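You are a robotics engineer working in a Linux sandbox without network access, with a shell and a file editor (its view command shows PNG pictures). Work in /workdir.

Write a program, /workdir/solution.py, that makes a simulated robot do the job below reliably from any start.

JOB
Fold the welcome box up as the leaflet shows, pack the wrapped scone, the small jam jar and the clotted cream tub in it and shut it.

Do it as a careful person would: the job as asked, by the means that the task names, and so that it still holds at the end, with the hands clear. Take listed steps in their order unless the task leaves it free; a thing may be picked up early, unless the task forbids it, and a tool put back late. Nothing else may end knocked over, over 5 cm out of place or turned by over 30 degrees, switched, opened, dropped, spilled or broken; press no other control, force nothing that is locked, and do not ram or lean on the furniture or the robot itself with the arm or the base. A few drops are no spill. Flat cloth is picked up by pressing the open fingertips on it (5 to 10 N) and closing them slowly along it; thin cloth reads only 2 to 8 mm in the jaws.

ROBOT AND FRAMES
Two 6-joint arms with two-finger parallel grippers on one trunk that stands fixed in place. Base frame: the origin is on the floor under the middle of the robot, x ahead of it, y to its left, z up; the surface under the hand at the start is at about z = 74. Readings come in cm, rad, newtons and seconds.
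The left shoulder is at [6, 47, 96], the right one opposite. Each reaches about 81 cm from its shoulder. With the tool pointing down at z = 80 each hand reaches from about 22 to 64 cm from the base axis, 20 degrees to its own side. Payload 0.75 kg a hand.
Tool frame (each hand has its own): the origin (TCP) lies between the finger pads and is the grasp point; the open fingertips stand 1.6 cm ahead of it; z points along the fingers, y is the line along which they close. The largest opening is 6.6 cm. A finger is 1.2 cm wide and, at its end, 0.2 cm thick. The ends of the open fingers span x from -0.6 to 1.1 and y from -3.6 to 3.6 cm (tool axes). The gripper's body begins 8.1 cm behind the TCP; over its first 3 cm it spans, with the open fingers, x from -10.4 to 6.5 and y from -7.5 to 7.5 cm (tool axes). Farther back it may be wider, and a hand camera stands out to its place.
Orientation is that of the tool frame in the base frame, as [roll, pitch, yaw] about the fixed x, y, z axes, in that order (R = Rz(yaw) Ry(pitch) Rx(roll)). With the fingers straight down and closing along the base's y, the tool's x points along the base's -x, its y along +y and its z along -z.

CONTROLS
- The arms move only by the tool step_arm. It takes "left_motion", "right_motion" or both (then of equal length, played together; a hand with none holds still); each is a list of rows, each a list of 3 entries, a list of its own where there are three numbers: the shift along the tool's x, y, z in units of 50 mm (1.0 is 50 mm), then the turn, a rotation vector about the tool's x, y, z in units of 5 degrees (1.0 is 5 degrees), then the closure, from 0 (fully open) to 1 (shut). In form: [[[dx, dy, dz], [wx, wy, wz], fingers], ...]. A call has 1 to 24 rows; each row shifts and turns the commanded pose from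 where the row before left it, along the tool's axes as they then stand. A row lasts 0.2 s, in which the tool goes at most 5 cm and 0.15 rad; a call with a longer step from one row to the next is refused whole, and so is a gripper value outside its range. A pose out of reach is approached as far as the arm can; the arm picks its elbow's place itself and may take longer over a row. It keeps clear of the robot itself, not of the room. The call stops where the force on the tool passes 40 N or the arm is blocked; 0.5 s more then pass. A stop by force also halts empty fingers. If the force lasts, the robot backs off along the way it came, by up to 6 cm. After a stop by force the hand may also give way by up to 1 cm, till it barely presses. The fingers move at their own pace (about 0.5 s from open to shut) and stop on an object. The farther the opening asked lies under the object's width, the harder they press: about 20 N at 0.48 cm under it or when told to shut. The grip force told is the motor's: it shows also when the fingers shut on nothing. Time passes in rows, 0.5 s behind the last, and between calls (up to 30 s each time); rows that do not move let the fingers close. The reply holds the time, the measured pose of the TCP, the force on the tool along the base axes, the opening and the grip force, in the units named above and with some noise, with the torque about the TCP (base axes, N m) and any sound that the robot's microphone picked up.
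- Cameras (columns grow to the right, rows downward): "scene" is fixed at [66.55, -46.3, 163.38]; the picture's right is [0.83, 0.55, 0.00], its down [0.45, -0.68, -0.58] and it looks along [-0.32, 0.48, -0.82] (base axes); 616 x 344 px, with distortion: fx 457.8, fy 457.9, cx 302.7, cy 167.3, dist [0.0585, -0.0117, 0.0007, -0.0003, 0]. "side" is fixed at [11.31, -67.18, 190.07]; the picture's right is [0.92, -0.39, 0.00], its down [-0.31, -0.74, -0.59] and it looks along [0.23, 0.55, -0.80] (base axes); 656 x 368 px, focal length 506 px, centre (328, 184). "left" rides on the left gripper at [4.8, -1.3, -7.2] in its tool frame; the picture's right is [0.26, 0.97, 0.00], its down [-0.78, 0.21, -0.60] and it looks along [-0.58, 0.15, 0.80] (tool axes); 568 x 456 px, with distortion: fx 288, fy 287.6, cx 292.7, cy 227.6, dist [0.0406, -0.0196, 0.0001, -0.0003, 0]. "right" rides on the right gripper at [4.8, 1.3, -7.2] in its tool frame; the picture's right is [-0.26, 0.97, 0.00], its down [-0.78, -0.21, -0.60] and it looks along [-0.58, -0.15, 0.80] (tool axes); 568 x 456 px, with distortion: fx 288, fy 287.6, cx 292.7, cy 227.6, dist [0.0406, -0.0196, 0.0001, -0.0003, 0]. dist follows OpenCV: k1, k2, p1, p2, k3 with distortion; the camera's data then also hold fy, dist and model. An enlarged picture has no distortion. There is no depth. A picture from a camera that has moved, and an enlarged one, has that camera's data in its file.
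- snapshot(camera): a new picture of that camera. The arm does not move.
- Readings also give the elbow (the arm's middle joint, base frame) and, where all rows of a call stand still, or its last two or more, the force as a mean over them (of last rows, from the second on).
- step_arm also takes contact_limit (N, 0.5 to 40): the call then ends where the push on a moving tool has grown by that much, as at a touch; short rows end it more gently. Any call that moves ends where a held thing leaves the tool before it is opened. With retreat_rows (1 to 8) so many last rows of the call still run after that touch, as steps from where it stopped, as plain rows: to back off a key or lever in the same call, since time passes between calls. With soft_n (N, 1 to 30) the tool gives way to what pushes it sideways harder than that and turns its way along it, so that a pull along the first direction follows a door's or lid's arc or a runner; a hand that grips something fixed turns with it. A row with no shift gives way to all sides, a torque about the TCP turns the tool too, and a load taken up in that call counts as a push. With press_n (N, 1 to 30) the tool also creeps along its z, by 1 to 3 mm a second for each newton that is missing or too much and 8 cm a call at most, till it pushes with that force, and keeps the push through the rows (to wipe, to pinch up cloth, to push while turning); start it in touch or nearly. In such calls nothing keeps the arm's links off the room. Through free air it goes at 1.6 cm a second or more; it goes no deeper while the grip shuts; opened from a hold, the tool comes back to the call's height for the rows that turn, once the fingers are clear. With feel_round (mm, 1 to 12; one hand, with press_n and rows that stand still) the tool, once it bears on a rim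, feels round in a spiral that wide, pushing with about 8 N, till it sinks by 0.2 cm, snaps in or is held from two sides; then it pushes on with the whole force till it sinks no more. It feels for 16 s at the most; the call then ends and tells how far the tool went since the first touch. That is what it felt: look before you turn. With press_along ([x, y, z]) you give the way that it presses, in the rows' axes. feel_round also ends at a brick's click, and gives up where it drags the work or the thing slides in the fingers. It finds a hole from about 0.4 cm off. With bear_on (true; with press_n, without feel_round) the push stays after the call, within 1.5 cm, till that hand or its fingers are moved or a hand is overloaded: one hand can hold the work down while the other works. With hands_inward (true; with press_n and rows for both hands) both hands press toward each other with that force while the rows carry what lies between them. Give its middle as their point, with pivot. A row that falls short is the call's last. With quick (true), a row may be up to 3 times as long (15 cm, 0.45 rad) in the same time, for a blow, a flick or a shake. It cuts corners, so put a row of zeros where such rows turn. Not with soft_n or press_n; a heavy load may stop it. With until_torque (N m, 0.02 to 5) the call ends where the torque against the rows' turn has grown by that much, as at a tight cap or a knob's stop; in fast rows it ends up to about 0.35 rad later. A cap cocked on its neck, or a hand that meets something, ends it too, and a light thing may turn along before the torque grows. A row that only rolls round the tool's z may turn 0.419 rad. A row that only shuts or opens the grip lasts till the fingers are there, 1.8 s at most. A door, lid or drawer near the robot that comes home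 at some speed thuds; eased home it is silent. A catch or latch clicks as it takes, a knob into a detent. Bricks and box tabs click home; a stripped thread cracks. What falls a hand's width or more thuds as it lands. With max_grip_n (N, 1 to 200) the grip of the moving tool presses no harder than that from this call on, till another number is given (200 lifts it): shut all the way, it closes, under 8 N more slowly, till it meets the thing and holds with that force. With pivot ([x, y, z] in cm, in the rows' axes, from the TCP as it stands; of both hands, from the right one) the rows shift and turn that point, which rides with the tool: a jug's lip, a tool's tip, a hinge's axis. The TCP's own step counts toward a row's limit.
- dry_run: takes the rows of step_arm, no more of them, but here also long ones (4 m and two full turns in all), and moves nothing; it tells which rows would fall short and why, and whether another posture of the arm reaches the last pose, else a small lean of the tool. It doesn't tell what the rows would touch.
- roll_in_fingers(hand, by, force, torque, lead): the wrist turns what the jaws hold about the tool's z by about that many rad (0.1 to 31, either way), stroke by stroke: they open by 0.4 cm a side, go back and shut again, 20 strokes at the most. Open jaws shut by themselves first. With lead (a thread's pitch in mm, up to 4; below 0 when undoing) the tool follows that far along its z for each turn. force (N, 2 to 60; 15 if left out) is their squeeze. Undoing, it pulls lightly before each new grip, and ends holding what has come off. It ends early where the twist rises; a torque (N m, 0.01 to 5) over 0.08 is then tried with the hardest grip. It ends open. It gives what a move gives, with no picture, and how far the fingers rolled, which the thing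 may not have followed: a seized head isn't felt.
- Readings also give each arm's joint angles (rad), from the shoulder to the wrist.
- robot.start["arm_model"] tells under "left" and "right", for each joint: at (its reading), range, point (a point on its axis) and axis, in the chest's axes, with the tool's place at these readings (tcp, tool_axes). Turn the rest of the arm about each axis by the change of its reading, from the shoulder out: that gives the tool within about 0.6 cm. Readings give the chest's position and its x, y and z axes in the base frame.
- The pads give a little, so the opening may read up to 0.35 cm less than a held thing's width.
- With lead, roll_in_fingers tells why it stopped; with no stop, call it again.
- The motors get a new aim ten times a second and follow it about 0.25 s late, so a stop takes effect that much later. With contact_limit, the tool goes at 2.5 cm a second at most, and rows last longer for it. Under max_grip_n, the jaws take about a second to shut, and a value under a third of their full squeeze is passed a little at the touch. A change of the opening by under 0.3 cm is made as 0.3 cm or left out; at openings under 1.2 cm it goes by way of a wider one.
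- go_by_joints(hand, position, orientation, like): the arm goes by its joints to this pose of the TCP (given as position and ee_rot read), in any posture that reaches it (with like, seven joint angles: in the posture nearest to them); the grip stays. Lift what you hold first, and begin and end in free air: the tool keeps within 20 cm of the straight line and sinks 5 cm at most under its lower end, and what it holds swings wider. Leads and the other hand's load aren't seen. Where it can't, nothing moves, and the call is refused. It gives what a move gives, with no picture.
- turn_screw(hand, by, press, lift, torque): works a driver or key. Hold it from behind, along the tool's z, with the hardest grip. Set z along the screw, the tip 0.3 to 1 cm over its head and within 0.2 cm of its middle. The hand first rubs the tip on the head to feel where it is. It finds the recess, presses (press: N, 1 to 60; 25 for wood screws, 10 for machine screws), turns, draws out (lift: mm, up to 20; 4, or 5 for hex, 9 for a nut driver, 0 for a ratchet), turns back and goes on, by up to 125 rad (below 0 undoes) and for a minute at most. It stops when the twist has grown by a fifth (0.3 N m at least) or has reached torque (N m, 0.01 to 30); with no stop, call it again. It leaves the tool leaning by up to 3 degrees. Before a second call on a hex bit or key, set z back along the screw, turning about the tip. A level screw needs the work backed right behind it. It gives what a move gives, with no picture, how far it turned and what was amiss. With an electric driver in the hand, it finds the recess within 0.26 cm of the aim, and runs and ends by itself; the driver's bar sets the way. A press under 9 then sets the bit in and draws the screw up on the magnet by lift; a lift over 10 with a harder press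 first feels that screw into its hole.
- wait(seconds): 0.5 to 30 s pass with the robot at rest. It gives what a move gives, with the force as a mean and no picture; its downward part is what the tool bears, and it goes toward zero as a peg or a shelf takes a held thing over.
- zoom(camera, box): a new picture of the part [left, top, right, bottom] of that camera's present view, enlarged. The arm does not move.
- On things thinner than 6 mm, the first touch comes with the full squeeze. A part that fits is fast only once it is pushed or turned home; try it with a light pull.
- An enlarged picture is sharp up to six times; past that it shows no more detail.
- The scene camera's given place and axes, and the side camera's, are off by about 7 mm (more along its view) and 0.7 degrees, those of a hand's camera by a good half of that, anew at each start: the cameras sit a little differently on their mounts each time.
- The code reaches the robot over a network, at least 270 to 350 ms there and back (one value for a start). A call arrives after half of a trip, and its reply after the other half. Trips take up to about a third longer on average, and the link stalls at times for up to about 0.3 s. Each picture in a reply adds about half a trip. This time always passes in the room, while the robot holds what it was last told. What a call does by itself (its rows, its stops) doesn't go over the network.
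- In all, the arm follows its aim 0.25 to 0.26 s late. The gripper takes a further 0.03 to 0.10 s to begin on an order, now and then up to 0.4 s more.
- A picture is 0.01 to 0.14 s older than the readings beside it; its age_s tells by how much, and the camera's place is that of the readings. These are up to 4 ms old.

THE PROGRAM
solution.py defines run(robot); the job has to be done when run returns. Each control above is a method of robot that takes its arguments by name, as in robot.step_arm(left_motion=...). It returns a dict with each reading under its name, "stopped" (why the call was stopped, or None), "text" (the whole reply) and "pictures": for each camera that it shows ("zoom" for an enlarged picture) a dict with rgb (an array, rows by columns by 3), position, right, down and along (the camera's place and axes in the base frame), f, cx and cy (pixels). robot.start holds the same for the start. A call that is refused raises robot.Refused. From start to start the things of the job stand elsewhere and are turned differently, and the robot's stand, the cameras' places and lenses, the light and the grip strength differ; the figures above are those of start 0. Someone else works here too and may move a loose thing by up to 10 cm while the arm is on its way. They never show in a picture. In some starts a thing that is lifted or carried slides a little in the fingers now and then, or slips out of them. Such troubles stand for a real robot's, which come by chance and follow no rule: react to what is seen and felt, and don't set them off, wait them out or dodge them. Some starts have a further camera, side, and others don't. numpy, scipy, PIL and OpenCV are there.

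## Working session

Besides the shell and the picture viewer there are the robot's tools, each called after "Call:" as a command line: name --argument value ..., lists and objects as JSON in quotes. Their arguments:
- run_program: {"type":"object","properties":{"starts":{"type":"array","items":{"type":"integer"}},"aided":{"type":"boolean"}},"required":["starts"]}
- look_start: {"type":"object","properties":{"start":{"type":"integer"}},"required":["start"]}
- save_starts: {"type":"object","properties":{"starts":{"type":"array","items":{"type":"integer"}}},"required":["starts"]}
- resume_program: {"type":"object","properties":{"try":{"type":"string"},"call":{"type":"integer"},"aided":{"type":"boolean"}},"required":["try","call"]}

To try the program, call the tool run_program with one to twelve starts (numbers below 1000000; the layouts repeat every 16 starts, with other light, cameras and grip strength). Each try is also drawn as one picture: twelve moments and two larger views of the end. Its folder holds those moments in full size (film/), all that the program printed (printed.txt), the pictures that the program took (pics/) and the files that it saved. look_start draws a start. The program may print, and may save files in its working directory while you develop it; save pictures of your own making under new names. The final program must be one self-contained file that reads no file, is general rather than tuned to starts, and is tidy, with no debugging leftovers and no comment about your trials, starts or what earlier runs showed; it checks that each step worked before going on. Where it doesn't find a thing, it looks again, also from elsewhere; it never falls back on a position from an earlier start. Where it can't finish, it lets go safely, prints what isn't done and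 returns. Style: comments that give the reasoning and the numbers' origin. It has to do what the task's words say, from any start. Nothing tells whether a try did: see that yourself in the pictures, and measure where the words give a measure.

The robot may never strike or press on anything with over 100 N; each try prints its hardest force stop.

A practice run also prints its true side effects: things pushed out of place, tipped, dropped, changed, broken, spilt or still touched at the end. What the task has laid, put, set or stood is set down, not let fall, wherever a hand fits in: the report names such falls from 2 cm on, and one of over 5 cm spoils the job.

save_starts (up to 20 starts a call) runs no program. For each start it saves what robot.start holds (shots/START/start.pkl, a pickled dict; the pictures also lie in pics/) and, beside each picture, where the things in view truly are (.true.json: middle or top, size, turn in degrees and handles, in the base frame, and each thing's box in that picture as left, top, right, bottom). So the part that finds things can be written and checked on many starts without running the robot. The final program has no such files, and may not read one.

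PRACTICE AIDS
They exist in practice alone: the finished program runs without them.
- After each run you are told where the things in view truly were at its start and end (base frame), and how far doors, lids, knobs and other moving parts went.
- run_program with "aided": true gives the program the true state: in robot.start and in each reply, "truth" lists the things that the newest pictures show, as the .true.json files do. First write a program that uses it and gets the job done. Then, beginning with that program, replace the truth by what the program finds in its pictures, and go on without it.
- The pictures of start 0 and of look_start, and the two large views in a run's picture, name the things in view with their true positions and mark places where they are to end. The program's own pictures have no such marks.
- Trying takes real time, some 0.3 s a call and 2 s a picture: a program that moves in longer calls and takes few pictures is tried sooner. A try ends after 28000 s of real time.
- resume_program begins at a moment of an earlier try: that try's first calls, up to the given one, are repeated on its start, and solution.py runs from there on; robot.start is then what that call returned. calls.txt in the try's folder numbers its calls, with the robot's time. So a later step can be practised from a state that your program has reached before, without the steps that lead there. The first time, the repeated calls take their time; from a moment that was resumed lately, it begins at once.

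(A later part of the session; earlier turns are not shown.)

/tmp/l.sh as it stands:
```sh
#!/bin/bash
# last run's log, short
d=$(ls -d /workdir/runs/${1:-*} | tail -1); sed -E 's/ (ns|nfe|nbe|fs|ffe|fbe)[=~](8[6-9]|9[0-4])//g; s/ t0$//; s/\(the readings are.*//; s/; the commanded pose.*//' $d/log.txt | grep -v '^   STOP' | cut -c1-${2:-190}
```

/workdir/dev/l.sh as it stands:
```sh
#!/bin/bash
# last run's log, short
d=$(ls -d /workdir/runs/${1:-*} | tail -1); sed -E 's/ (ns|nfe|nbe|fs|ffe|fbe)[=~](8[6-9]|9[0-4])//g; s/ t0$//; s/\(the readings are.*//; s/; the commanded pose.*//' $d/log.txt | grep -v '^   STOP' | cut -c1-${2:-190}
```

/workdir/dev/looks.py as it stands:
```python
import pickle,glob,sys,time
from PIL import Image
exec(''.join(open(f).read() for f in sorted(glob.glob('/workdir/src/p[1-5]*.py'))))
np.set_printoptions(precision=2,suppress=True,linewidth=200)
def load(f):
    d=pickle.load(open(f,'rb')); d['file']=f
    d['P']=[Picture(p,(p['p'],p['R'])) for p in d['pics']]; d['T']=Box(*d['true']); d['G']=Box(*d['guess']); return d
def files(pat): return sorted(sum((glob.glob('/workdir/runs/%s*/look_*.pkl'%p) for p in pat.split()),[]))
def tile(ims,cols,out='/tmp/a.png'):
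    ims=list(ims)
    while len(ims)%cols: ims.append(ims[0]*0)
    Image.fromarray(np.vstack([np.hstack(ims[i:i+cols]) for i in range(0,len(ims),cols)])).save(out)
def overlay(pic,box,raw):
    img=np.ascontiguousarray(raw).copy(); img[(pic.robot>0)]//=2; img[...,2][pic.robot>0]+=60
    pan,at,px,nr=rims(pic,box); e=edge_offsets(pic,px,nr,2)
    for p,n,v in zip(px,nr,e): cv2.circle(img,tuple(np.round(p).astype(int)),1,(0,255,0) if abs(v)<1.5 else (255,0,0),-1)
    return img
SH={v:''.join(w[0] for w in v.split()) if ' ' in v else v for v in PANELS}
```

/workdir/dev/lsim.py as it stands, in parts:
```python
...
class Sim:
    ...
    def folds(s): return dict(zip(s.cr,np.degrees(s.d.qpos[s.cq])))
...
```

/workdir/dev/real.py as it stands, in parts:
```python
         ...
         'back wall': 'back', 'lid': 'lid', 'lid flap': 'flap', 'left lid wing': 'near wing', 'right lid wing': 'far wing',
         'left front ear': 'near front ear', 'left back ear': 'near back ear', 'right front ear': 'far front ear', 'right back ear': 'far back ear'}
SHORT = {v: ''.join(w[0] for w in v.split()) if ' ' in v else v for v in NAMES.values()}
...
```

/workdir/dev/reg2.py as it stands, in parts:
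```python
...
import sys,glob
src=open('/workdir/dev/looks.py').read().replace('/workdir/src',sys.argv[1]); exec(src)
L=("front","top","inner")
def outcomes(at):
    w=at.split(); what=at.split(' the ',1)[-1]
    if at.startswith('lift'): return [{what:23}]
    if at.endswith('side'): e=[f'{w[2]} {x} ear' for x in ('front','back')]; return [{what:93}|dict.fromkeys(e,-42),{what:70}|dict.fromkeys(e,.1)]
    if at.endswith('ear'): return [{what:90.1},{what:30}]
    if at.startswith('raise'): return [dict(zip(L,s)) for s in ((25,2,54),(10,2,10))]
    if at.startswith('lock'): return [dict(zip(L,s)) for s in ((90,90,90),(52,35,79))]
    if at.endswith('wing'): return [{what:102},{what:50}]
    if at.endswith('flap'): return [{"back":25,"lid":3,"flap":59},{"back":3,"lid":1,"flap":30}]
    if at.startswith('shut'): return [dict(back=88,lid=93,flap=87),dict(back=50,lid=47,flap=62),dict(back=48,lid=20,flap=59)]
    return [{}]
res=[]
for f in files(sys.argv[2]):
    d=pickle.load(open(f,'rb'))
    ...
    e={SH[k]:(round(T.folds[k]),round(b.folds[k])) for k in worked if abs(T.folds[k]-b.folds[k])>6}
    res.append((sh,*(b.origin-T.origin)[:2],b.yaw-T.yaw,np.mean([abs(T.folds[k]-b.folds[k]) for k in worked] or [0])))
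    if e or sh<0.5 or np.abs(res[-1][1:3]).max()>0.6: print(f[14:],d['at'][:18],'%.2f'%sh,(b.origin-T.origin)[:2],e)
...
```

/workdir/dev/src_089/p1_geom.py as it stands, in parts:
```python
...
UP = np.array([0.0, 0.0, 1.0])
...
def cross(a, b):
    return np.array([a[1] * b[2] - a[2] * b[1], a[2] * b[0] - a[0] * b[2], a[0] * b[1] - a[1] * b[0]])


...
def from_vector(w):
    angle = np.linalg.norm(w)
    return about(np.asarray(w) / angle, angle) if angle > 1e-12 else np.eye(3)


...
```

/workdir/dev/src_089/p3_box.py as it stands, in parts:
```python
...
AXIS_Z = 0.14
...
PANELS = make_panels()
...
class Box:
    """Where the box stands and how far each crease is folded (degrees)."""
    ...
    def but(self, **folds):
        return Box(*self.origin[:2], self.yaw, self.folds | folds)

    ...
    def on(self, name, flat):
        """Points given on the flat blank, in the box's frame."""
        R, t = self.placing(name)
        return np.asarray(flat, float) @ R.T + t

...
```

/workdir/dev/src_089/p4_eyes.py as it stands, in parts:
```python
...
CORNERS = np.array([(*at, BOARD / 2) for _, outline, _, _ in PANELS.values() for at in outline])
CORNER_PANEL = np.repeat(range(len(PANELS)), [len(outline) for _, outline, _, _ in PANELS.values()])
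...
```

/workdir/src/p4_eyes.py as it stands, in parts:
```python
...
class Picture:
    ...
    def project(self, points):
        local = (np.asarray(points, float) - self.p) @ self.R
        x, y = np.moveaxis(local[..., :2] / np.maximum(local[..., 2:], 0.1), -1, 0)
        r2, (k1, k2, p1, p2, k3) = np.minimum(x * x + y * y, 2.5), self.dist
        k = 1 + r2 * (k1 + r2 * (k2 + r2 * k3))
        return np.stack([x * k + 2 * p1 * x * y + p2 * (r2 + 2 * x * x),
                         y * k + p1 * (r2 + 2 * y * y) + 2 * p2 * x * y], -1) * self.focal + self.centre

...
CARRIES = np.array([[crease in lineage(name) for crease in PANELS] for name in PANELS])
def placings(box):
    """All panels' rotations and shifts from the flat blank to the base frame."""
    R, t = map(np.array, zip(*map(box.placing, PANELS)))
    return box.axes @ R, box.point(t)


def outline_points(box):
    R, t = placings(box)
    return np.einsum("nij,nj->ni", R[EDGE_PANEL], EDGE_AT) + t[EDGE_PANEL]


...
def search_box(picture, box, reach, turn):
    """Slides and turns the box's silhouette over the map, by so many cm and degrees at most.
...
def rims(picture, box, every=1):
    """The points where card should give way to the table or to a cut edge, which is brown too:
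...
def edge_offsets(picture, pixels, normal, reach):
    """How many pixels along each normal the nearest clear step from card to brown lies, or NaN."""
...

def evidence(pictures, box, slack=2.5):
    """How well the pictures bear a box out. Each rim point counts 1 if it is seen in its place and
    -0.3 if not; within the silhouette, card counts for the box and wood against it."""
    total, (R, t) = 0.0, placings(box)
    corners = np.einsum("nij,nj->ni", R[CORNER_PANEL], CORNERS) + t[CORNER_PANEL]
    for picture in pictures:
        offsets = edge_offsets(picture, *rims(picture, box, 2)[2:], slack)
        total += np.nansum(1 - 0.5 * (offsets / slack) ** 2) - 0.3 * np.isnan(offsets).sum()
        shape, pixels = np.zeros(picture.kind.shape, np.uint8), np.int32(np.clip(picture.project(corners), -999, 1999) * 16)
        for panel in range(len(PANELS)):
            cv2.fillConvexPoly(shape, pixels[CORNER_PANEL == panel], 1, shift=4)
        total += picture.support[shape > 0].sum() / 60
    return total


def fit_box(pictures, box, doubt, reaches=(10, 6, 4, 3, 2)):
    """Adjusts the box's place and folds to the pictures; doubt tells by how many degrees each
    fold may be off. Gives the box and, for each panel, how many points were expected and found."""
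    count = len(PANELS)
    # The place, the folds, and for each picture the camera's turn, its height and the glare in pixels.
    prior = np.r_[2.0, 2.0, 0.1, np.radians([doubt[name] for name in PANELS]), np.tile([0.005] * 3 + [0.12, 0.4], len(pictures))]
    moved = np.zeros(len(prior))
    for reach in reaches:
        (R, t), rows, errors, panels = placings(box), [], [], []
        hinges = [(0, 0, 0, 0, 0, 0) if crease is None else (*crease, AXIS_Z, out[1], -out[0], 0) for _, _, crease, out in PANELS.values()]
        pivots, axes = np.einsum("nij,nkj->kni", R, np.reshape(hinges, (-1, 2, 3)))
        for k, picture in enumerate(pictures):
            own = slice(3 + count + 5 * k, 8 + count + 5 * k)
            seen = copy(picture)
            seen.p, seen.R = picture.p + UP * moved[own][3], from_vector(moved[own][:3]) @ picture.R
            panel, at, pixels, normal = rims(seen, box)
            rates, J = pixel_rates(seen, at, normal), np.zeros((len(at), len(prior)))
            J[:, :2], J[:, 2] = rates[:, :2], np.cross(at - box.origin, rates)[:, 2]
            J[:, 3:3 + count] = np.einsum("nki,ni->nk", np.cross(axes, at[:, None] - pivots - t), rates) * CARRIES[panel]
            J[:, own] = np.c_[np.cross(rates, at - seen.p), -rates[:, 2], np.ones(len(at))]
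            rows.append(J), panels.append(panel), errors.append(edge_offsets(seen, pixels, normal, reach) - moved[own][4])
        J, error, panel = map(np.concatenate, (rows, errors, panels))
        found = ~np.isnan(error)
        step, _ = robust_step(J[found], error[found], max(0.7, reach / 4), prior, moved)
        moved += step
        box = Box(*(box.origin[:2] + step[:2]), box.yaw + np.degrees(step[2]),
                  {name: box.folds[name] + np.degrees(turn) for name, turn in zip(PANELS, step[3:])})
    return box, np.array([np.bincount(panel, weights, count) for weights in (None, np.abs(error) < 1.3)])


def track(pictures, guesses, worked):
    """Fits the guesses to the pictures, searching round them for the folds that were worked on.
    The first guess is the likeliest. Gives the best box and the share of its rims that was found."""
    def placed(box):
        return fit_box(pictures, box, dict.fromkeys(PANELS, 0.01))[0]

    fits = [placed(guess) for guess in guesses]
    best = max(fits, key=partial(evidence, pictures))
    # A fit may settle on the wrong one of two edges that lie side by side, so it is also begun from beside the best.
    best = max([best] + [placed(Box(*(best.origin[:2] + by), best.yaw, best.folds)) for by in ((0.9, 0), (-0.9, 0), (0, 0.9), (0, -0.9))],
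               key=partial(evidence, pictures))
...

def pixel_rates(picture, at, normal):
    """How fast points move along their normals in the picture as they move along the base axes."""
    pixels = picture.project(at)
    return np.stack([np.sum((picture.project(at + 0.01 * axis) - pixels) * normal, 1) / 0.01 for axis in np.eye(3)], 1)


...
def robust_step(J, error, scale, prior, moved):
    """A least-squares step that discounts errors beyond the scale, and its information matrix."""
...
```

View /tmp/a.png

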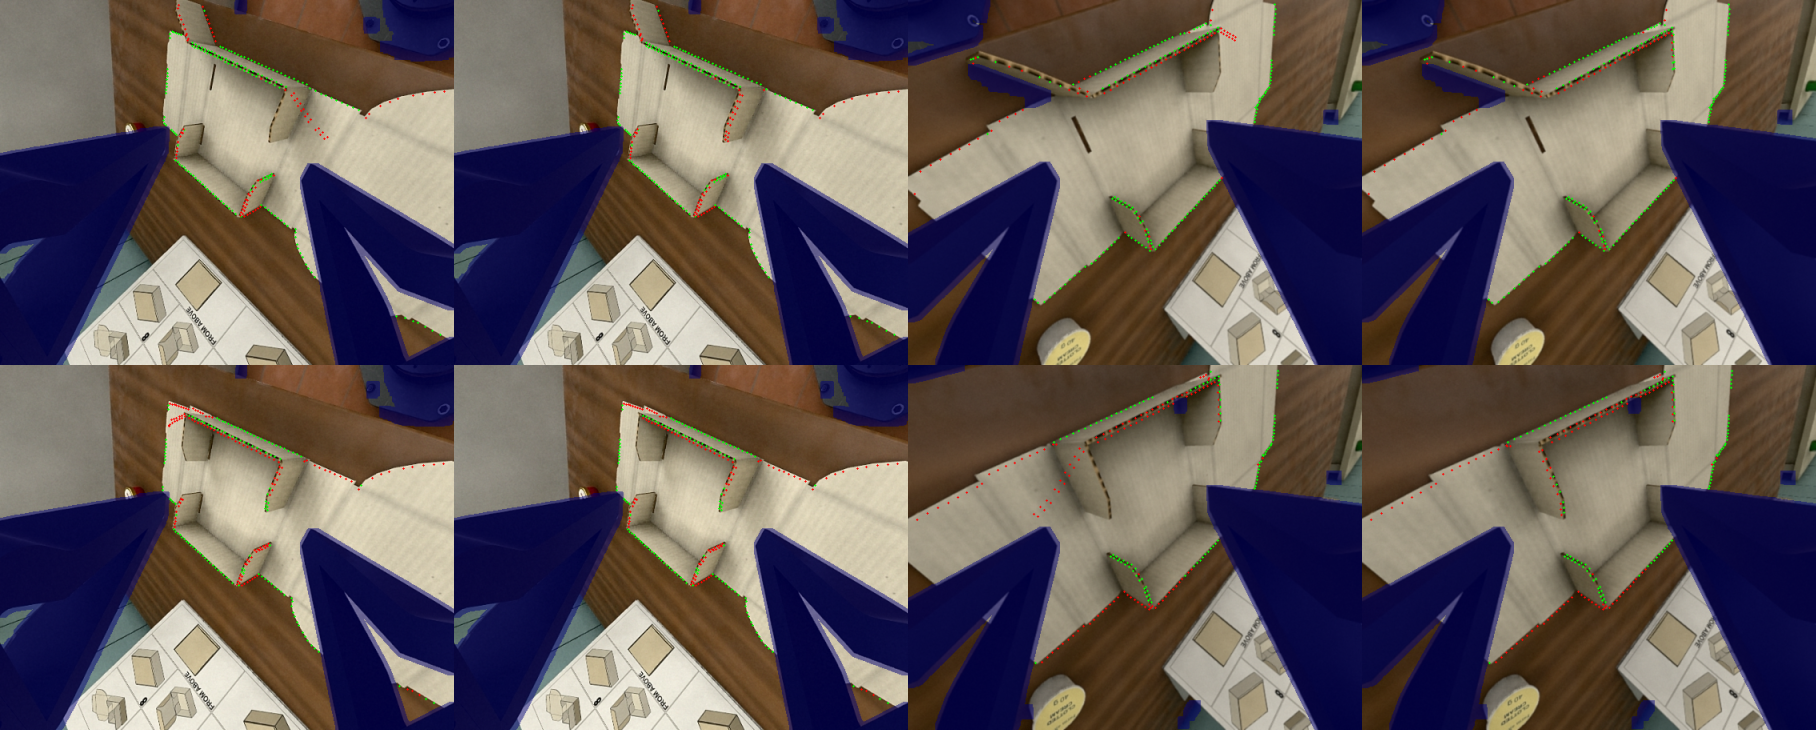

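```bash
cd /workdir; rm -rf /tmp/srcA /tmp/srcB; cp -r src /tmp/srcA; python3 - <<'E'
p='src/p4_eyes.py'; s=open(p).read()
s=s.replace('''    """How well the pictures bear a box out. Each rim point counts 1 if it is seen in its place and
    -0.3 if not; within the silhouette, card counts for the box and wood against it."""''','''    """How well the pictures bear a box out. Each rim point counts 1 if it is seen in its place, nothing if
    it is some pixels off, and -0.8 if it is not seen; within the silhouette, card counts for it and wood against it."""''')
s=s.replace('''        offsets = edge_offsets(picture, *rims(picture, box, 2)[2:], slack)
        total += np.nansum(1 - 0.5 * (offsets / slack) ** 2) - 0.3 * np.isnan(offsets).sum()
''','''        offsets = edge_offsets(picture, *rims(picture, box, 2)[2:], 6)
        total += np.nansum(np.exp(-(offsets / 3) ** 2)) - 0.8 * np.isnan(offsets).sum()
''').replace("def evidence(pictures, box, slack=2.5):","def evidence(pictures, box):")
open(p,'w').write(s)
E
cp -r src /tmp/srcB; export OMP_NUM_THREADS=1 OPENBLAS_NUM_THREADS=1; (time python3 dev/reg2.py /tmp/srcA '083 084 089' > /tmp/rA.txt) 2>&1 | grep real & (time python3 dev/reg2.py /tmp/srcB '083 084 089' > /tmp/rB.txt) 2>&1 | grep real; wait; cat /tmp/rA.txt; echo; cat /tmp/rB.txt
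```

```text
real	5m46.121s
real	5m47.392s
083_start15/look_0235.pkl lift the far side 0.14 [ 2.2 -5. ] {}
083_start15/look_0242.pkl lift the far side 0.17 [ 0.96 -2.46] {'fs': (19, 29)}
083_start2/look_0360.pkl fold the near fron 0.74 [-0.08  0.03] {'nfe': (92, 31)}
083_start2/look_0580.pkl fold the lid's fla 0.51 [0.17 0.13] {'flap': (58, 65)}
083_start2/look_0729.pkl shut the box 0.70 [-0.04  0.2 ] {'flap': (85, 70)}
083_start2/look_0736.pkl shut the box 0.82 [-0.    0.08] {'flap': (85, 69)}
083_start4/look_0477.pkl lock the front 0.64 [0.06 0.04] {'inner': (78, 47)}
083_start4/look_0503.pkl lock the front 0.75 [0.31 0.25] {'inner': (81, 55)}
083_start4/look_0528.pkl lock the front 0.76 [0.25 0.23] {'inner': (81, 55)}
083_start4/look_0576.pkl lock the front 0.72 [0.4  0.42] {'inner': (100, 90)}
083_start4/look_0689.pkl fold the lid's fla 0.66 [0.26 0.15] {'flap': (58, 71)}
084_start0/look_0584.pkl fold the lid's fla 0.61 [ 0.05 -0.06] {'flap': (59, 66)}
084_start0/look_0671.pkl shut the box 0.51 [0.07 0.23] {'flap': (69, 61)}
084_start0/look_0720.pkl shut the box 0.66 [0.17 0.13] {'flap': (86, 72)}
084_start14/look_0409.pkl fold the near back 0.72 [0.17 0.02] {'nbe': (90, 29)}
084_start14/look_0765.pkl shut the box 0.15 [ 1.2  -0.07] {'back': (49, 109), 'lid': (49, 93), 'flap': (54, 87)}
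084_start14/look_0812.pkl shut the box 0.38 [0.45 1.89] {'back': (52, 96), 'lid': (50, 85), 'flap': (73, 54)}
084_start14/look_0819.pkl shut the box 0.22 [ 0.9  -0.14] {'lid': (52, 63), 'flap': (73, 66)}
084_start14/look_0826.pkl shut the box 0.43 [ 0.21 -0.22] {'flap': (73, 84)}
089_start10/look_0524.pkl fold the flap and  0.19 [ 0.03 -0.58] {}
089_start11/look_0420.pkl fold the near back 0.71 [0.29 0.01] {'nbe': (90, 28)}
089_start11/look_0599.pkl lock the front 0.42 [0.17 3.55] {'front': (90, 55)}
089_start11/look_0723.pkl fold the flap and  0.33 [ 0.2  -0.09] {}
089_start13/look_0534.pkl fold the flap and  0.20 [ 0.34 -0.67] {}
089_start3/look_0610.pkl fold the flap and  0.27 [ 0.41 -0.23] {}
089_start6/look_0396.pkl fold the near back 0.73 [0.43 0.22] {'nbe': (93, 1)}
089_start6/look_0454.pkl fold the near fron 0.75 [0.27 0.09] {'nfe': (91, 22)}
089_start6/look_0482.pkl fold the near fron 0.68 [0.15 0.15] {'nfe': (91, 29)}
089_start6/look_0511.pkl fold the near fron 0.71 [0.21 0.04] {'nfe': (92, 29)}
089_start6/look_0567.pkl fold the near fron 0.71 [ 0.37 -0.03] {'nfe': (92, 27)}
089_start6/look_0632.pkl raise the front 0.61 [0.64 0.04] {}
089_start6/look_0791.pkl fold the flap and  0.31 [ 0.31 -0.17] {}
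089_start8/look_0623.pkl fold the flap and  0.20 [ 0.38 -0.35] {}
089_start9/look_0534.pkl fold the flap and  0.20 [ 0.4  -0.35] {}
245 share [0.14 0.42 0.77] rms [ 0.29  0.46  0.94 12.98]

083_start15/look_0235.pkl lift the far side 0.14 [ 2.2 -5. ] {}
083_start15/look_0242.pkl lift the far side 0.17 [ 0.96 -2.46] {'fs': (19, 29)}
083_start2/look_0580.pkl fold the lid's fla 0.51 [0.17 0.13] {'flap': (58, 65)}
083_start2/look_0736.pkl shut the box 0.82 [-0.    0.08] {'flap': (85, 69)}
083_start4/look_0477.pkl lock the front 0.64 [0.06 0.04] {'inner': (78, 47)}
083_start4/look_0503.pkl lock the front 0.75 [0.29 0.17] {'inner': (81, 54)}
083_start4/look_0528.pkl lock the front 0.76 [0.25 0.23] {'inner': (81, 55)}
083_start4/look_0576.pkl lock the front 0.72 [0.4  0.42] {'inner': (100, 90)}
083_start4/look_0689.pkl fold the lid's fla 0.66 [0.26 0.15] {'flap': (58, 71)}
084_start0/look_0584.pkl fold the lid's fla 0.61 [ 0.05 -0.06] {'flap': (59, 66)}
084_start0/look_0671.pkl shut the box 0.56 [0.   0.23] {'flap': (69, 58)}
084_start0/look_0720.pkl shut the box 0.66 [0.17 0.13] {'flap': (86, 72)}
084_start14/look_0409.pkl fold the near back 0.72 [0.17 0.02] {'nbe': (90, 29)}
084_start14/look_0765.pkl shut the box 0.15 [ 1.2  -0.07] {'back': (49, 109), 'lid': (49, 93), 'flap': (54, 87)}
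084_start14/look_0812.pkl shut the box 0.39 [0.45 1.91] {'back': (52, 96), 'lid': (50, 93), 'flap': (73, 52)}
084_start14/look_0819.pkl shut the box 0.22 [ 0.9  -0.14] {'lid': (52, 63), 'flap': (73, 66)}
084_start14/look_0826.pkl shut the box 0.43 [ 0.21 -0.22] {'flap': (73, 84)}
089_start10/look_0524.pkl fold the flap and  0.19 [ 0.03 -0.58] {}
089_start11/look_0723.pkl fold the flap and  0.33 [ 0.2  -0.09] {}
089_start13/look_0534.pkl fold the flap and  0.23 [ 0.16 -0.47] {}
089_start3/look_0610.pkl fold the flap and  0.27 [ 0.41 -0.23] {}
089_start3/look_0693.pkl shut the box 0.77 [0.25 0.15] {'flap': (85, 62)}
089_start6/look_0454.pkl fold the near fron 0.75 [0.27 0.09] {'nfe': (91, 22)}
089_start6/look_0482.pkl fold the near fron 0.71 [0.17 0.13] {'nfe': (91, 30)}
089_start6/look_0511.pkl fold the near fron 0.72 [0.21 0.04] {'nfe': (92, 29)}
089_start6/look_0632.pkl raise the front 0.62 [0.64 0.04] {}
089_start6/look_0791.pkl fold the flap and  0.31 [ 0.31 -0.17] {}
089_start8/look_0623.pkl fold the flap and  0.22 [0.26 0.13] {}
089_start9/look_0534.pkl fold the flap and  0.20 [ 0.4  -0.35] {}
245 share [0.14 0.44 0.78] rms [0.29 0.4  0.93 9.27]
```

```bash
cd /workdir; sed -i "s/if at.endswith('flap'):/if 'flap' in at:/" dev/reg2.py; cat > /tmp/t1.py <<'E'
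exec(open('/workdir/dev/looks.py').read())
def parts(pictures,box):
    out=[];(R,t)=placings(box); corners = np.einsum("nij,nj->ni", R[CORNER_PANEL], CORNERS) + t[CORNER_PANEL]
    for picture in pictures:
        r=rims(picture,box,2); o=edge_offsets(picture,*r[2:],6); m=r[0]==list(PANELS).index(ear)
        shape, pixels = np.zeros(picture.kind.shape, np.uint8), np.int32(np.clip(picture.project(corners), -999, 1999) * 16)
        for panel in range(len(PANELS)): cv2.fillConvexPoly(shape, pixels[CORNER_PANEL == panel], 1, shift=4)
        out+=[np.nansum(np.exp(-(o/3)**2)),np.isnan(o).sum(),picture.support[shape>0].sum()/60,m.sum(),np.isnan(o[m]).sum()]
    return np.array(out).round(1)
for f,ear in (('089_start6/look_0454','near front ear'),('089_start6/look_0482','near front ear'),('084_start14/look_0409','near back ear')):
    d=load('/workdir/runs/'+f+'.pkl'); gs=[d['G'].but(**o) for o in ({ear:90.1},{ear:30},{})]
    b,sh=track(d['P'],gs+[search_box(d['P'][0],g,13,16)[0] for g in gs],[ear]); print(f,d['G'].folds[ear])
    for a in (b.folds[ear],85,90,95): print('  %.0f'%a,parts(d['P'],b.but(**{ear:a})),'%.1f'%evidence(d['P'],b.but(**{ear:a})))
    c=fit_box(d['P'],b.but(**{ear:90}),{n:4.0 if n==ear else .01 if v in (0,90) else 1. for n,v in gs[0].folds.items()},(4,3,2))[0]; print('  fit %.0f'%c.folds[ear],parts(d['P'],c),'%.1f'%evidence(d['P'],c))
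E
python3 /tmp/t1.py
```

```text
089_start6/look_0454 -41.277617389576285
  22 [  84.9   12.   955.1    7.     6.    67.8   18.  1119.4    9.     8. ] 2203.2
  85 [  86.6    8.   955.1    4.     2.    68.2   14.  1119.4    9.     4. ] 2211.7
  90 [  84.7    6.   955.1    0.     0.    72.2   11.  1119.4    9.     1. ] 2217.8
  95 [  84.7    6.   955.1    0.     0.    72.1   12.  1119.4    9.     2. ] 2216.8
  fit 92 [  69.2    5.   942.7    0.     0.    61.8   15.  1100.4    9.     1. ] 2158.1
089_start6/look_0482 27.77536136141774
  30 [ 75.6  10.  986.5   7.    7.   92.7  14.  831.9   9.    8. ] 1967.4
  85 [ 82.2   4.  986.5   8.    1.   95.4   6.  831.9   9.    0. ] 1988.0
  90 [ 80.3   4.  986.5   8.    1.   99.6   6.  831.9   9.    0. ] 1990.2
  95 [ 77.3   3.  986.5   8.    0.   98.4   6.  831.9   9.    0. ] 1986.8
  fit 91 [ 58.6   4.  958.7   8.    0.   84.    9.  812.2   9.    1. ] 1903.2
084_start14/look_0409 -35.3608292640968
  29 [  81.5    8.  1160.7    9.     8.    83.4   21.   897.2    6.     6. ] 2199.6
  85 [  81.3    4.  1160.7    9.     4.    85.6   18.   897.2    6.     3. ] 2207.2
  90 [  84.     0.  1160.7    9.     0.    85.3   17.   897.2    4.     2. ] 2213.6
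  95 [  87.7    0.  1160.7    9.     0.    85.9   18.   897.1    6.     3. ] 2217.0
  fit 91 [  61.4    0.  1137.9    9.     0.    70.    22.   870.7    6.     3. ] 2122.4
```

```bash
cd /workdir; python3 - <<'E'
p='src/p4_eyes.py'; s=open(p).read()
a=s.index("def fit_box("); b=s.index("def pixel_rates")
s=s[:a]+'''def fit_box(pictures, box, doubt, reaches=(10, 6, 4, 3, 2)):
    """Adjusts the box's place and folds to the pictures; doubt tells by how many degrees each fold may be off.
    Gives the box, the pictures with their cameras adjusted, and the share of the rims that was found."""
    count = len(PANELS)
    # The place, the folds, and for each picture the camera's turn, its height and the glare in pixels.
    prior = np.r_[2.0, 2.0, 0.1, np.radians([doubt[name] for name in PANELS]), np.tile([0.005] * 3 + [0.12, 0.4], len(pictures))]
    moved, adjusted = np.zeros(len(prior)), [copy(picture) for picture in pictures]
    owns = [slice(3 + count + 5 * k, 8 + count + 5 * k) for k in range(len(pictures))]
    hinges = [(0, 0, 0, 0, 0, 0) if crease is None else (*crease, AXIS_Z, out[1], -out[0], 0) for _, _, crease, out in PANELS.values()]
    for reach in reaches:
        (R, t), rows, errors = placings(box), [], []
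        pivots, axes = np.einsum("nij,nkj->kni", R, np.reshape(hinges, (-1, 2, 3)))
        for seen, own in zip(adjusted, owns):
            panel, at, pixels, normal = rims(seen, box)
            rates, J = pixel_rates(seen, at, normal), np.zeros((len(at), len(prior)))
            J[:, :2], J[:, 2] = rates[:, :2], np.cross(at - box.origin, rates)[:, 2]
            J[:, 3:3 + count] = np.einsum("nki,ni->nk", np.cross(axes, at[:, None] - pivots - t), rates) * CARRIES[panel]
            J[:, own] = np.c_[np.cross(rates, at - seen.p), -rates[:, 2], np.ones(len(at))]
            rows.append(J)
            errors.append(edge_offsets(seen, pixels, normal, reach) - moved[own][4])
        J, error = np.concatenate(rows), np.concatenate(errors)
        found = ~np.isnan(error)
        step, _ = robust_step(J[found], error[found], max(0.7, reach / 4), prior, moved)
        moved += step
        box = Box(*(box.origin[:2] + step[:2]), box.yaw + np.degrees(step[2]),
                  {name: box.folds[name] + np.degrees(turn) for name, turn in zip(PANELS, step[3:])})
        for seen, picture, own in zip(adjusted, pictures, owns):
            seen.p, seen.R = picture.p + UP * moved[own][3], from_vector(moved[own][:3]) @ picture.R
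    return box, adjusted, np.sum(np.abs(error) < 1.3) / (len(error) + 15)


def track(pictures, guesses, worked):
    """Fits the guesses to the pictures, searching round them for the folds that were worked on.
    The first guess is the likeliest. Gives the best box and the share of its rims that was found."""
    def placed(box):
        return fit_box(pictures, box, dict.fromkeys(PANELS, 0.01))

    def borne_out(fit):
        return evidence(fit[1], fit[0])

    fits = [placed(guess) for guess in guesses]
    best = max(fits, key=borne_out)
    # A fit may settle on the wrong one of two edges that lie side by side, so it is also begun from beside the best.
    best = max([best] + [placed(Box(*(best[0].origin[:2] + by), best[0].yaw, best[0].folds))
                         for by in ((0.9, 0), (-0.9, 0), (0, 0.9), (0, -0.9))], key=borne_out)
    results = []
    for rank, folds in enumerate({tuple(guess.folds.values()): guess.folds for guess in guesses}.values()):
        def worth(fit):
            # Where a panel is hidden and nothing tells, the guess stands.
            return borne_out(fit) - 0.15 * sum(abs(fit[0].folds[name] - folds[name]) for name in worked) - 6 * (rank > 0)

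        guessed, seen, _ = max([(best[0].but(**folds), *best[1:])]
                               + [fit for fit, guess in zip(fits, guesses) if guess.folds == folds], key=worth)
        searched = guessed
        for name in worked:
            angles = [a for a in folds[name] + np.arange(-30, 31, 5.0) if a > -3 or name.endswith(" ear")]
            searched, _ = max(((searched.but(**{name: a}), seen) for a in angles), key=worth)
        # Folds that are told as exactly 0 or 90 degrees are untouched or locked.
        known = {name: angle for name, angle in folds.items() if angle in (0, 90) and name not in worked}
        doubt = {name: 4.0 if name in worked else 0.01 if name in known else 1.0 for name in PANELS}
        for box in (guessed, searched):
            fit = fit_box(pictures, box, doubt, (6, 4, 3, 2))
            results.append((worth(fit), fit[0].but(**known), fit[2]))
    return max(results, key=lambda result: result[0])[1:]


'''+s[b:]
open(p,'w').write(s)
E
grep -n "fit_box" src/*.py dev/*.py | cut -c1-100; rm -rf /tmp/srcB; cp -r src /tmp/srcB; export OMP_NUM_THREADS=1 OPENBLAS_NUM_THREADS=1; python3 dev/reg2.py /tmp/srcB '083 084' > /tmp/rA.txt & python3 dev/reg2.py /tmp/srcB '089' > /tmp/rB.txt; wait; cat /tmp/rA.txt; echo; cat /tmp/rB.txt
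```

```text
src/p4_eyes.py:234:def fit_box(pictures, box, doubt, reaches=(10, 6, 4, 3, 2)):
src/p4_eyes.py:269:        return fit_box(pictures, box, dict.fromkeys(PANELS, 0.01))
src/p4_eyes.py:295:            fit = fit_box(pictures, box, doubt, (6, 4, 3, 2))
dev/reg.py:9:    b,_=fit_box(d['P'],G,dict.fromkeys(PANELS,0.01)); b,(e,n)=fit_box(d['P'],b,dict.fro
083_start10/look_0411.pkl raise the front 0.69 [0.74 0.04] {}
083_start10/look_0563.pkl fold the far wing 0.62 [0.76 0.23] {}
083_start15/look_0235.pkl lift the far side 0.14 [ 2.32 -5.09] {'fs': (19, 8)}
083_start15/look_0242.pkl lift the far side 0.30 [ 0.5  -2.19] {'fs': (19, 30)}
083_start2/look_0687.pkl shut the box 0.79 [0.04 0.16] {'flap': (86, 68)}
083_start2/look_0729.pkl shut the box 0.76 [-0.04  0.21] {'flap': (85, 69)}
083_start4/look_0477.pkl lock the front 0.72 [0.08 0.05] {'inner': (78, 47)}
083_start4/look_0503.pkl lock the front 0.76 [0.25 0.32] {'inner': (81, 55)}
083_start4/look_0528.pkl lock the front 0.78 [0.2 0.3] {'inner': (81, 55)}
083_start4/look_0576.pkl lock the front 0.70 [0.43 0.34] {'inner': (100, 90)}
084_start0/look_0671.pkl shut the box 0.54 [-0.03  0.23] {'back': (51, 58)}
084_start14/look_0765.pkl shut the box 0.17 [1.15 0.02] {'back': (49, 93), 'lid': (49, 92), 'flap': (54, 87)}
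084_start14/look_0812.pkl shut the box 0.37 [0.47 1.01] {'back': (52, 85), 'lid': (50, 96), 'flap': (73, 87)}
122 share [0.14 0.61 0.78] rms [0.32 0.53 0.81 5.59]

089_start10/look_0622.pkl shut the box 0.81 [0.29 0.04] {'flap': (86, 62)}
123 share [0.61 0.66 0.79] rms [0.25 0.12 0.29 1.48]
```

```bash
cd /workdir; sed -e "s/^for f in files(sys.argv\[2\]):/for f in files(sys.argv[2])[int(sys.argv[3])::4]:/" -e "s/    res.append((sh,\*(b.origin-T.origin)\[:2\],b.yaw-T.yaw,/    F=Box(*d['found']); res.append((sh,*(b.origin-T.origin)[:2],*(F.origin-T.origin)[:2],*(b.origin-F.origin)[:2],b.yaw-T.yaw,F.yaw-T.yaw,/" dev/reg2.py > /tmp/reg3.py; echo "print('mean',v[:,1:].mean(0),'max',abs(v[:,1:]).max(0))" >> /tmp/reg3.py; export OMP_NUM_THREADS=1 OPENBLAS_NUM_THREADS=1; python3 /tmp/reg3.py /tmp/srcB 089 0 > /tmp/rA.txt & python3 /tmp/reg3.py /tmp/srcB 089 2 > /tmp/rB.txt; wait; cat /tmp/rA.txt /tmp/rB.txt; sed -n 296,357p src/p6_job.py
```

```text
089_start10/look_0622.pkl shut the box 0.81 [0.29 0.04] {'flap': (86, 62)}
23 share [0.68 0.69 0.83] rms [0.28 0.13 0.26 0.75 0.04 0.68 0.27 0.26 2.18]
mean [ 0.22  0.02  0.2   0.16  0.01 -0.14  0.13  0.13  1.23] max [0.54 0.31 0.48 3.55 0.13 3.24 0.55 0.52 8.5 ]
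25 share [0.64 0.66 0.81] rms [0.25 0.12 0.24 0.11 0.09 0.02 0.28 0.27 1.04]
mean [ 0.17 -0.01  0.17 -0.01 -0.   -0.    0.11  0.11  0.74] max [0.41 0.32 0.44 0.29 0.28 0.04 0.54 0.57 2.7 ]

    def bear_down(self, arm, newtons=10):
        way = arm.way()
        self.rig.move(arm, Way(way.p, way.R, way.width, -UP * newtons, True), loose=True)

    def slip_under(self, arm, at, axes, goal):
        """The other hand lifts one end of the box by its near side, and lays it down on this hand's lower finger."""
        holder = self.other(arm)
        grip = (holder, -1, -2.0 if holder is self.left else 5.8, 15)
        if self.box.origin[0] < 33 or not all(holder.reaches(self.on_side(*grip, 90, 3.0).back(by)) for by in (0, 7)):
            self.place_box(goal, 0)
        self.grip_side(*grip)
        self.carry(holder, goal)
        self.look(arm, near=np.multiply(at, 0.6))
        down, way = holder.way(), self.box.way((*at, 0.6), axes, OPEN, lower(axes))
        end = np.sign(at[1])
        pivot, tip_up = self.box.point((0, -end * WALL_Y, 0)), about(self.box.axes @ X, end * np.radians(11))
        self.rig.move(holder, Way(pivot + tip_up @ (down.p - pivot) + UP * 0.3, tip_up @ down.R, down.width, shut=True), speed=1.5)
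        self.bring({arm: way.moved(-4.5 * unit(way.R[:, 2] * (1, 1, 0)))})
        self.rig.settle(arm)
        self.rig.move(arm, way, speed=1.5)
        self.rig.move(holder, down.moved(0), speed=1.0)
        self.let_go(holder, 2.5, 4)

    def lever(self, arm, panel, flat, axes, names, states, newtons):
        """Waypoints at which the lower fingertip pushes a panel's outside through these fold angles."""
        ways = []
        for state in states:
            at, normal = self.box.but(**dict(zip(names, state))).outside(panel, flat)
            at[2] = max(at[2], 0.6)
            ways.append(self.box.touch(at, normal, axes, OPEN, lower(axes), newtons(*state)))
        return ways

    def hold_for(self, arm):
        """The other hand holds the base down while this one works at its own end of the box."""
        if arm is self.right:
            self.hold(self.left, (-2.3, 1.5), 28, 4.0)
        else:
            self.hold(self.right, (0, -1), 38)

    def steady(self, arm, goal):
        self.place_box(goal, 3)
        self.put_aside(arm)
        self.hold_for(arm)
        self.look(arm, near=(0, 17 if arm is self.left else -6))

    def curl(self, arm, names, flat, goal, lifted, hook, raised, rest):
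        """Pushed at its end, a row of panels would fold at its first crease only. So the last panel is
        pinched and turned up into a hook, and then the row is raised by it. The last four arguments
        are the folds on the way."""
        def pinch(state, width, finger=0, pull=0, shut=False):
            at = self.box.but(**dict(zip(names, state))).on(names[-1], (*flat, BOARD / 2))
            return self.box.way(at, tool_axes(0, 0, arm.side * (90 - sum(state))), width, finger, arm.side * pull * Y, shut)

        now, axes = [self.box.folds[name] for name in names], spatula(arm, 0)
        if sum(now) < 40:
            now = lifted
            self.slip_under(arm, flat, axes, goal)
            self.hold_for(arm)
            self.rig.move(arm, pinch(now, OPEN, lower(axes)), pinch(now, 1.3, lower(axes)), speed=0.8)
        else:
            self.steady(arm, goal)
```

```bash
cd /workdir; dev/l.sh 089_start11 200 | grep -v "look 0.[6-9]. err(.\{9,12\} .\{3,4\}) $" | sed -n 8,100p | grep -v "curl\|food\|in the box" | head -80
```

```text
  => box(47.9 16.0 -4.7) 
[63 t=114] move the scone out of the way
  #67 scone 1.00 off [0.1 0.5] 
  => box(47.9 16.0 -4.7) 
[76 t=147] calibrate the arms
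  #90 missed tip[-13.23, 9.6, 0.32] F[-11, 6, 17] w4.86 box(48.2 15.9 -4.7) 
  #101 ! stopped in row 5 (left hand): the held thing left the tool
  => box(48.6 15.8 -4.6) 
[110 t=219] calibrate the arms
  #123 missed tip[-12.98, 9.6, 0.36] F[-9, 3, 12] w4.83 box(48.8 15.7 -4.6) 
  #132 missed tip[-13.35, 9.64, 0.35] F[-10, 4, 14] w4.86 box(49.2 15.6 -4.7) 
  #194 views [11, 11] 
  #194 misfits [0.6 0.6 1.  1.3 0.8 1.  0.5 1.1 2.6 1.9 0.8 1.1 0.4 1.4 1.7 0.8 1.  1.2
 1.3 1.  1.8 2.2] 
  => box(39.5 4.9 -0.4) 
[213 t=431] lift the near side
  #219 missed tip[-13.67, 9.36, 0.28] F[-10, 10, 16] w4.97 box(39.9 4.9 -0.6) 
  #231 tilted tip[-8.82, 9.54, 0.69] F[-12, 9, 6] w4.67 box(39.4 4.8 -0.6) ns=48 nbe=6 t1
  #233 back tip[-8.98, 9.45, 0.21] F[8, -9, -5] w4.67 box(39.2 5.3 0.4) ns=26
  #236 held tip[-8.9, 9.44, 0.23] F[6, -7, -7] w4.67 box(39.1 5.3 0.4) ns=26 nbe=2
  #237 free tip[-7.19, 9.45, 2.65] F[0, -1, -6] w5.18 box(39.1 5.2 0.4) ns=25 nbe=3
  #246 look 0.71 err(0.20 -0.07 -0.1) ns-4
  => box(39.1 5.2 0.4) ns=25 nbe=3
[246 t=511] fold the near side
  #263 held tip[-5.07, 2.6, 1.7] F[-4, -1, 17] w6.43 box(39.2 5.2 0.3) ns=160 nfe=-76 nbe=-76
  => box(39.2 5.3 0.3) ns=95 nfe=-42 nbe=-42
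[273 t=579] lift the far side
  #291 tilted tip[8.88, 9.74, 0.58] F[2, 0, 4] w4.67 box(35.2 5.1 0.6) nfe~-42 nbe=-42 fs=49 fbe=6 t1
  #293 back tip[9.04, 9.73, 0.12] F[0, 0, -6] w4.67 box(35.2 5.3 -0.4) nfe~-42 nbe=-42 fs=28
  #296 held tip[9.04, 9.59, 0.39] F[0, -3, -8] w4.70 box(35.4 5.1 0.2) nfe=-42 nbe~-42 fs=28 fbe=5
  #297 free tip[7.23, 9.85, 2.47] F[7, -8, -7] w5.18 box(35.4 5.0 -0.4) nfe=-42 nbe~-42 fs=26 fbe=3
  #306 look 0.89 err(0.17 -0.07 0.3) fbe-3
  => box(35.4 5.0 -0.4) nfe=-42 nbe~-42 fs~26 fbe~3
[306 t=663] fold the far side
  #311 look 0.81 err(0.30 -0.11 0.5) fbe-3
  #323 held tip[5.13, 2.49, 1.64] F[8, -3, 18] w6.48 box(35.4 5.0 0.4) nfe=-42 nbe=-42 fs=161 ffe=-77 fbe=-77
  => box(35.4 5.0 0.4) nfe=-42 nbe~-42 fs=95 ffe=-42 fbe=-42
[333 t=730] fold the far front ear
  => box(36.1 3.4 1.6) nfe=-42 nbe=-42 fbe~-42
[363 t=803] fold the far back ear
  => box(36.7 3.3 -0.2) nfe=-42 nbe~-42
[391 t=871] fold the near back ear
  => box(39.7 2.9 -0.4) nfe=-42
[420 t=941] fold the near front ear
  #449 look 0.68 err(0.12 -0.14 -0.2) nfe-4
  => box(40.0 3.3 -0.4)
[449 t=1011] raise the front
  #471 pinched tip[2.46, -15.54, 4.18] F[4, 0, 1] w0.22 box(37.5 -5.6 1.2) front=27 top=5 inner=3
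  => box(37.5 -5.5 1.3) front=29 inner=52
[487 t=1108] lock the front
  #494 look 0.36 err(0.27 2.05 -0.1) 
  #497 look 0.54 err(0.28 0.32 0.1) 
  #508 squeezed tip[2.88, -6.85, 2.6] F[-2, -4, 3] w1.38 box(37.5 -5.3 1.5) front=91 top=36 inner=131
  #516 N14 L21 tip[2.8, -7.41, 2.34] F[4, 3, 8] w0.89 box(37.6 -4.5 -0.6) front=90 top=60 inner=120
  #518 N20 L26 tip[2.77, -7.42, 2.31] F[4, 1, 8] w0.89 box(37.6 -4.5 -0.6) front=90 top=60 inner=119
  #520 N22 L29 tip[2.74, -7.41, 2.27] F[2, 1, 8] w0.89 box(37.6 -4.5 -0.6) front=90 top=60 inner=119
  #529 N20 L-4 tip[7.31, -17.56, 2.53] F[-3, -1, 3] w0.00 box(38.0 4.1 -4.7) front=41 top=34 inner=78
  #531 N23 L8 tip[7.22, -17.81, 2.14] F[2, 1, 4] w0.00 box(38.0 4.1 -4.7) front=41 top=34 inner=78
  #533 N26 L10 tip[6.91, -18.07, 1.36] F[-9, -5, 3] w0.00 box(38.0 4.1 -4.7) front=41 top=34 inner=78
  => box(38.0 4.1 -4.6) front=41 top=34 inner=78
[543 t=1229] lock the front
  #570 squeezed tip[2.77, -7.43, 2.34] F[8, 1, -3] w0.86 box(37.5 -5.3 1.2) front=91 top=56 inner=122
  #578 N14 L20 tip[2.78, -7.45, 2.25] F[6, 1, 8] w0.89 box(37.3 -4.8 1.3) front=90 top=70 inner=110
   SOUND heard: click, click
  #580 N20 L24 tip[2.74, -7.42, 2.13] F[6, 2, 7] w0.92 box(37.3 -4.8 1.3) front=90 top=84 inner=96
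  #589 N20 L29 tip[7.34, -8.26, 5.37] F[2, 0, 26] w0.00 box(37.2 -4.7 1.5) front=90 top=94 inner=86
  #599 look 0.42 err(0.17 3.55 0.4) front-34 top-58
  #606 look 0.74 err(0.24 0.27 0.5) front-3 top-3 inner+4
  => box(37.2 -4.8 1.6) front=90 top=93 inner=86
[606 t=1372] fold the near wing
  #614 look 0.82 err(-0.14 -0.01 0.0) top-3 inner+4
  #645 look 0.74 err(0.11 0.01 -0.6) top-3 inner+4
  => box(39.5 -13.1 1.3) front=90 top=93 inner=86 nw=103
[645 t=1452] fold the far wing
  #653 look 0.64 err(0.24 -0.06 -0.5) top-3 inner+4
  #684 look 0.70 err(0.37 0.05 0.1) top-3 inner+4
  => box(35.1 -13.2 2.5) front=90 top=93 inner=86 nw=103 fw~92
[684 t=1543] fold the flap and raise the lid
  #692 look 0.82 err(0.12 -0.12 -0.2) top-3 inner+4
  #705 pinched tip[0.11, 29.94, 7.72] F[-4, -1, 2] w0.22 box(35.6 2.7 -0.7) front=90 top=93 inner=86 back~2 lid=9 flap=14 nw~103 fw~92
```

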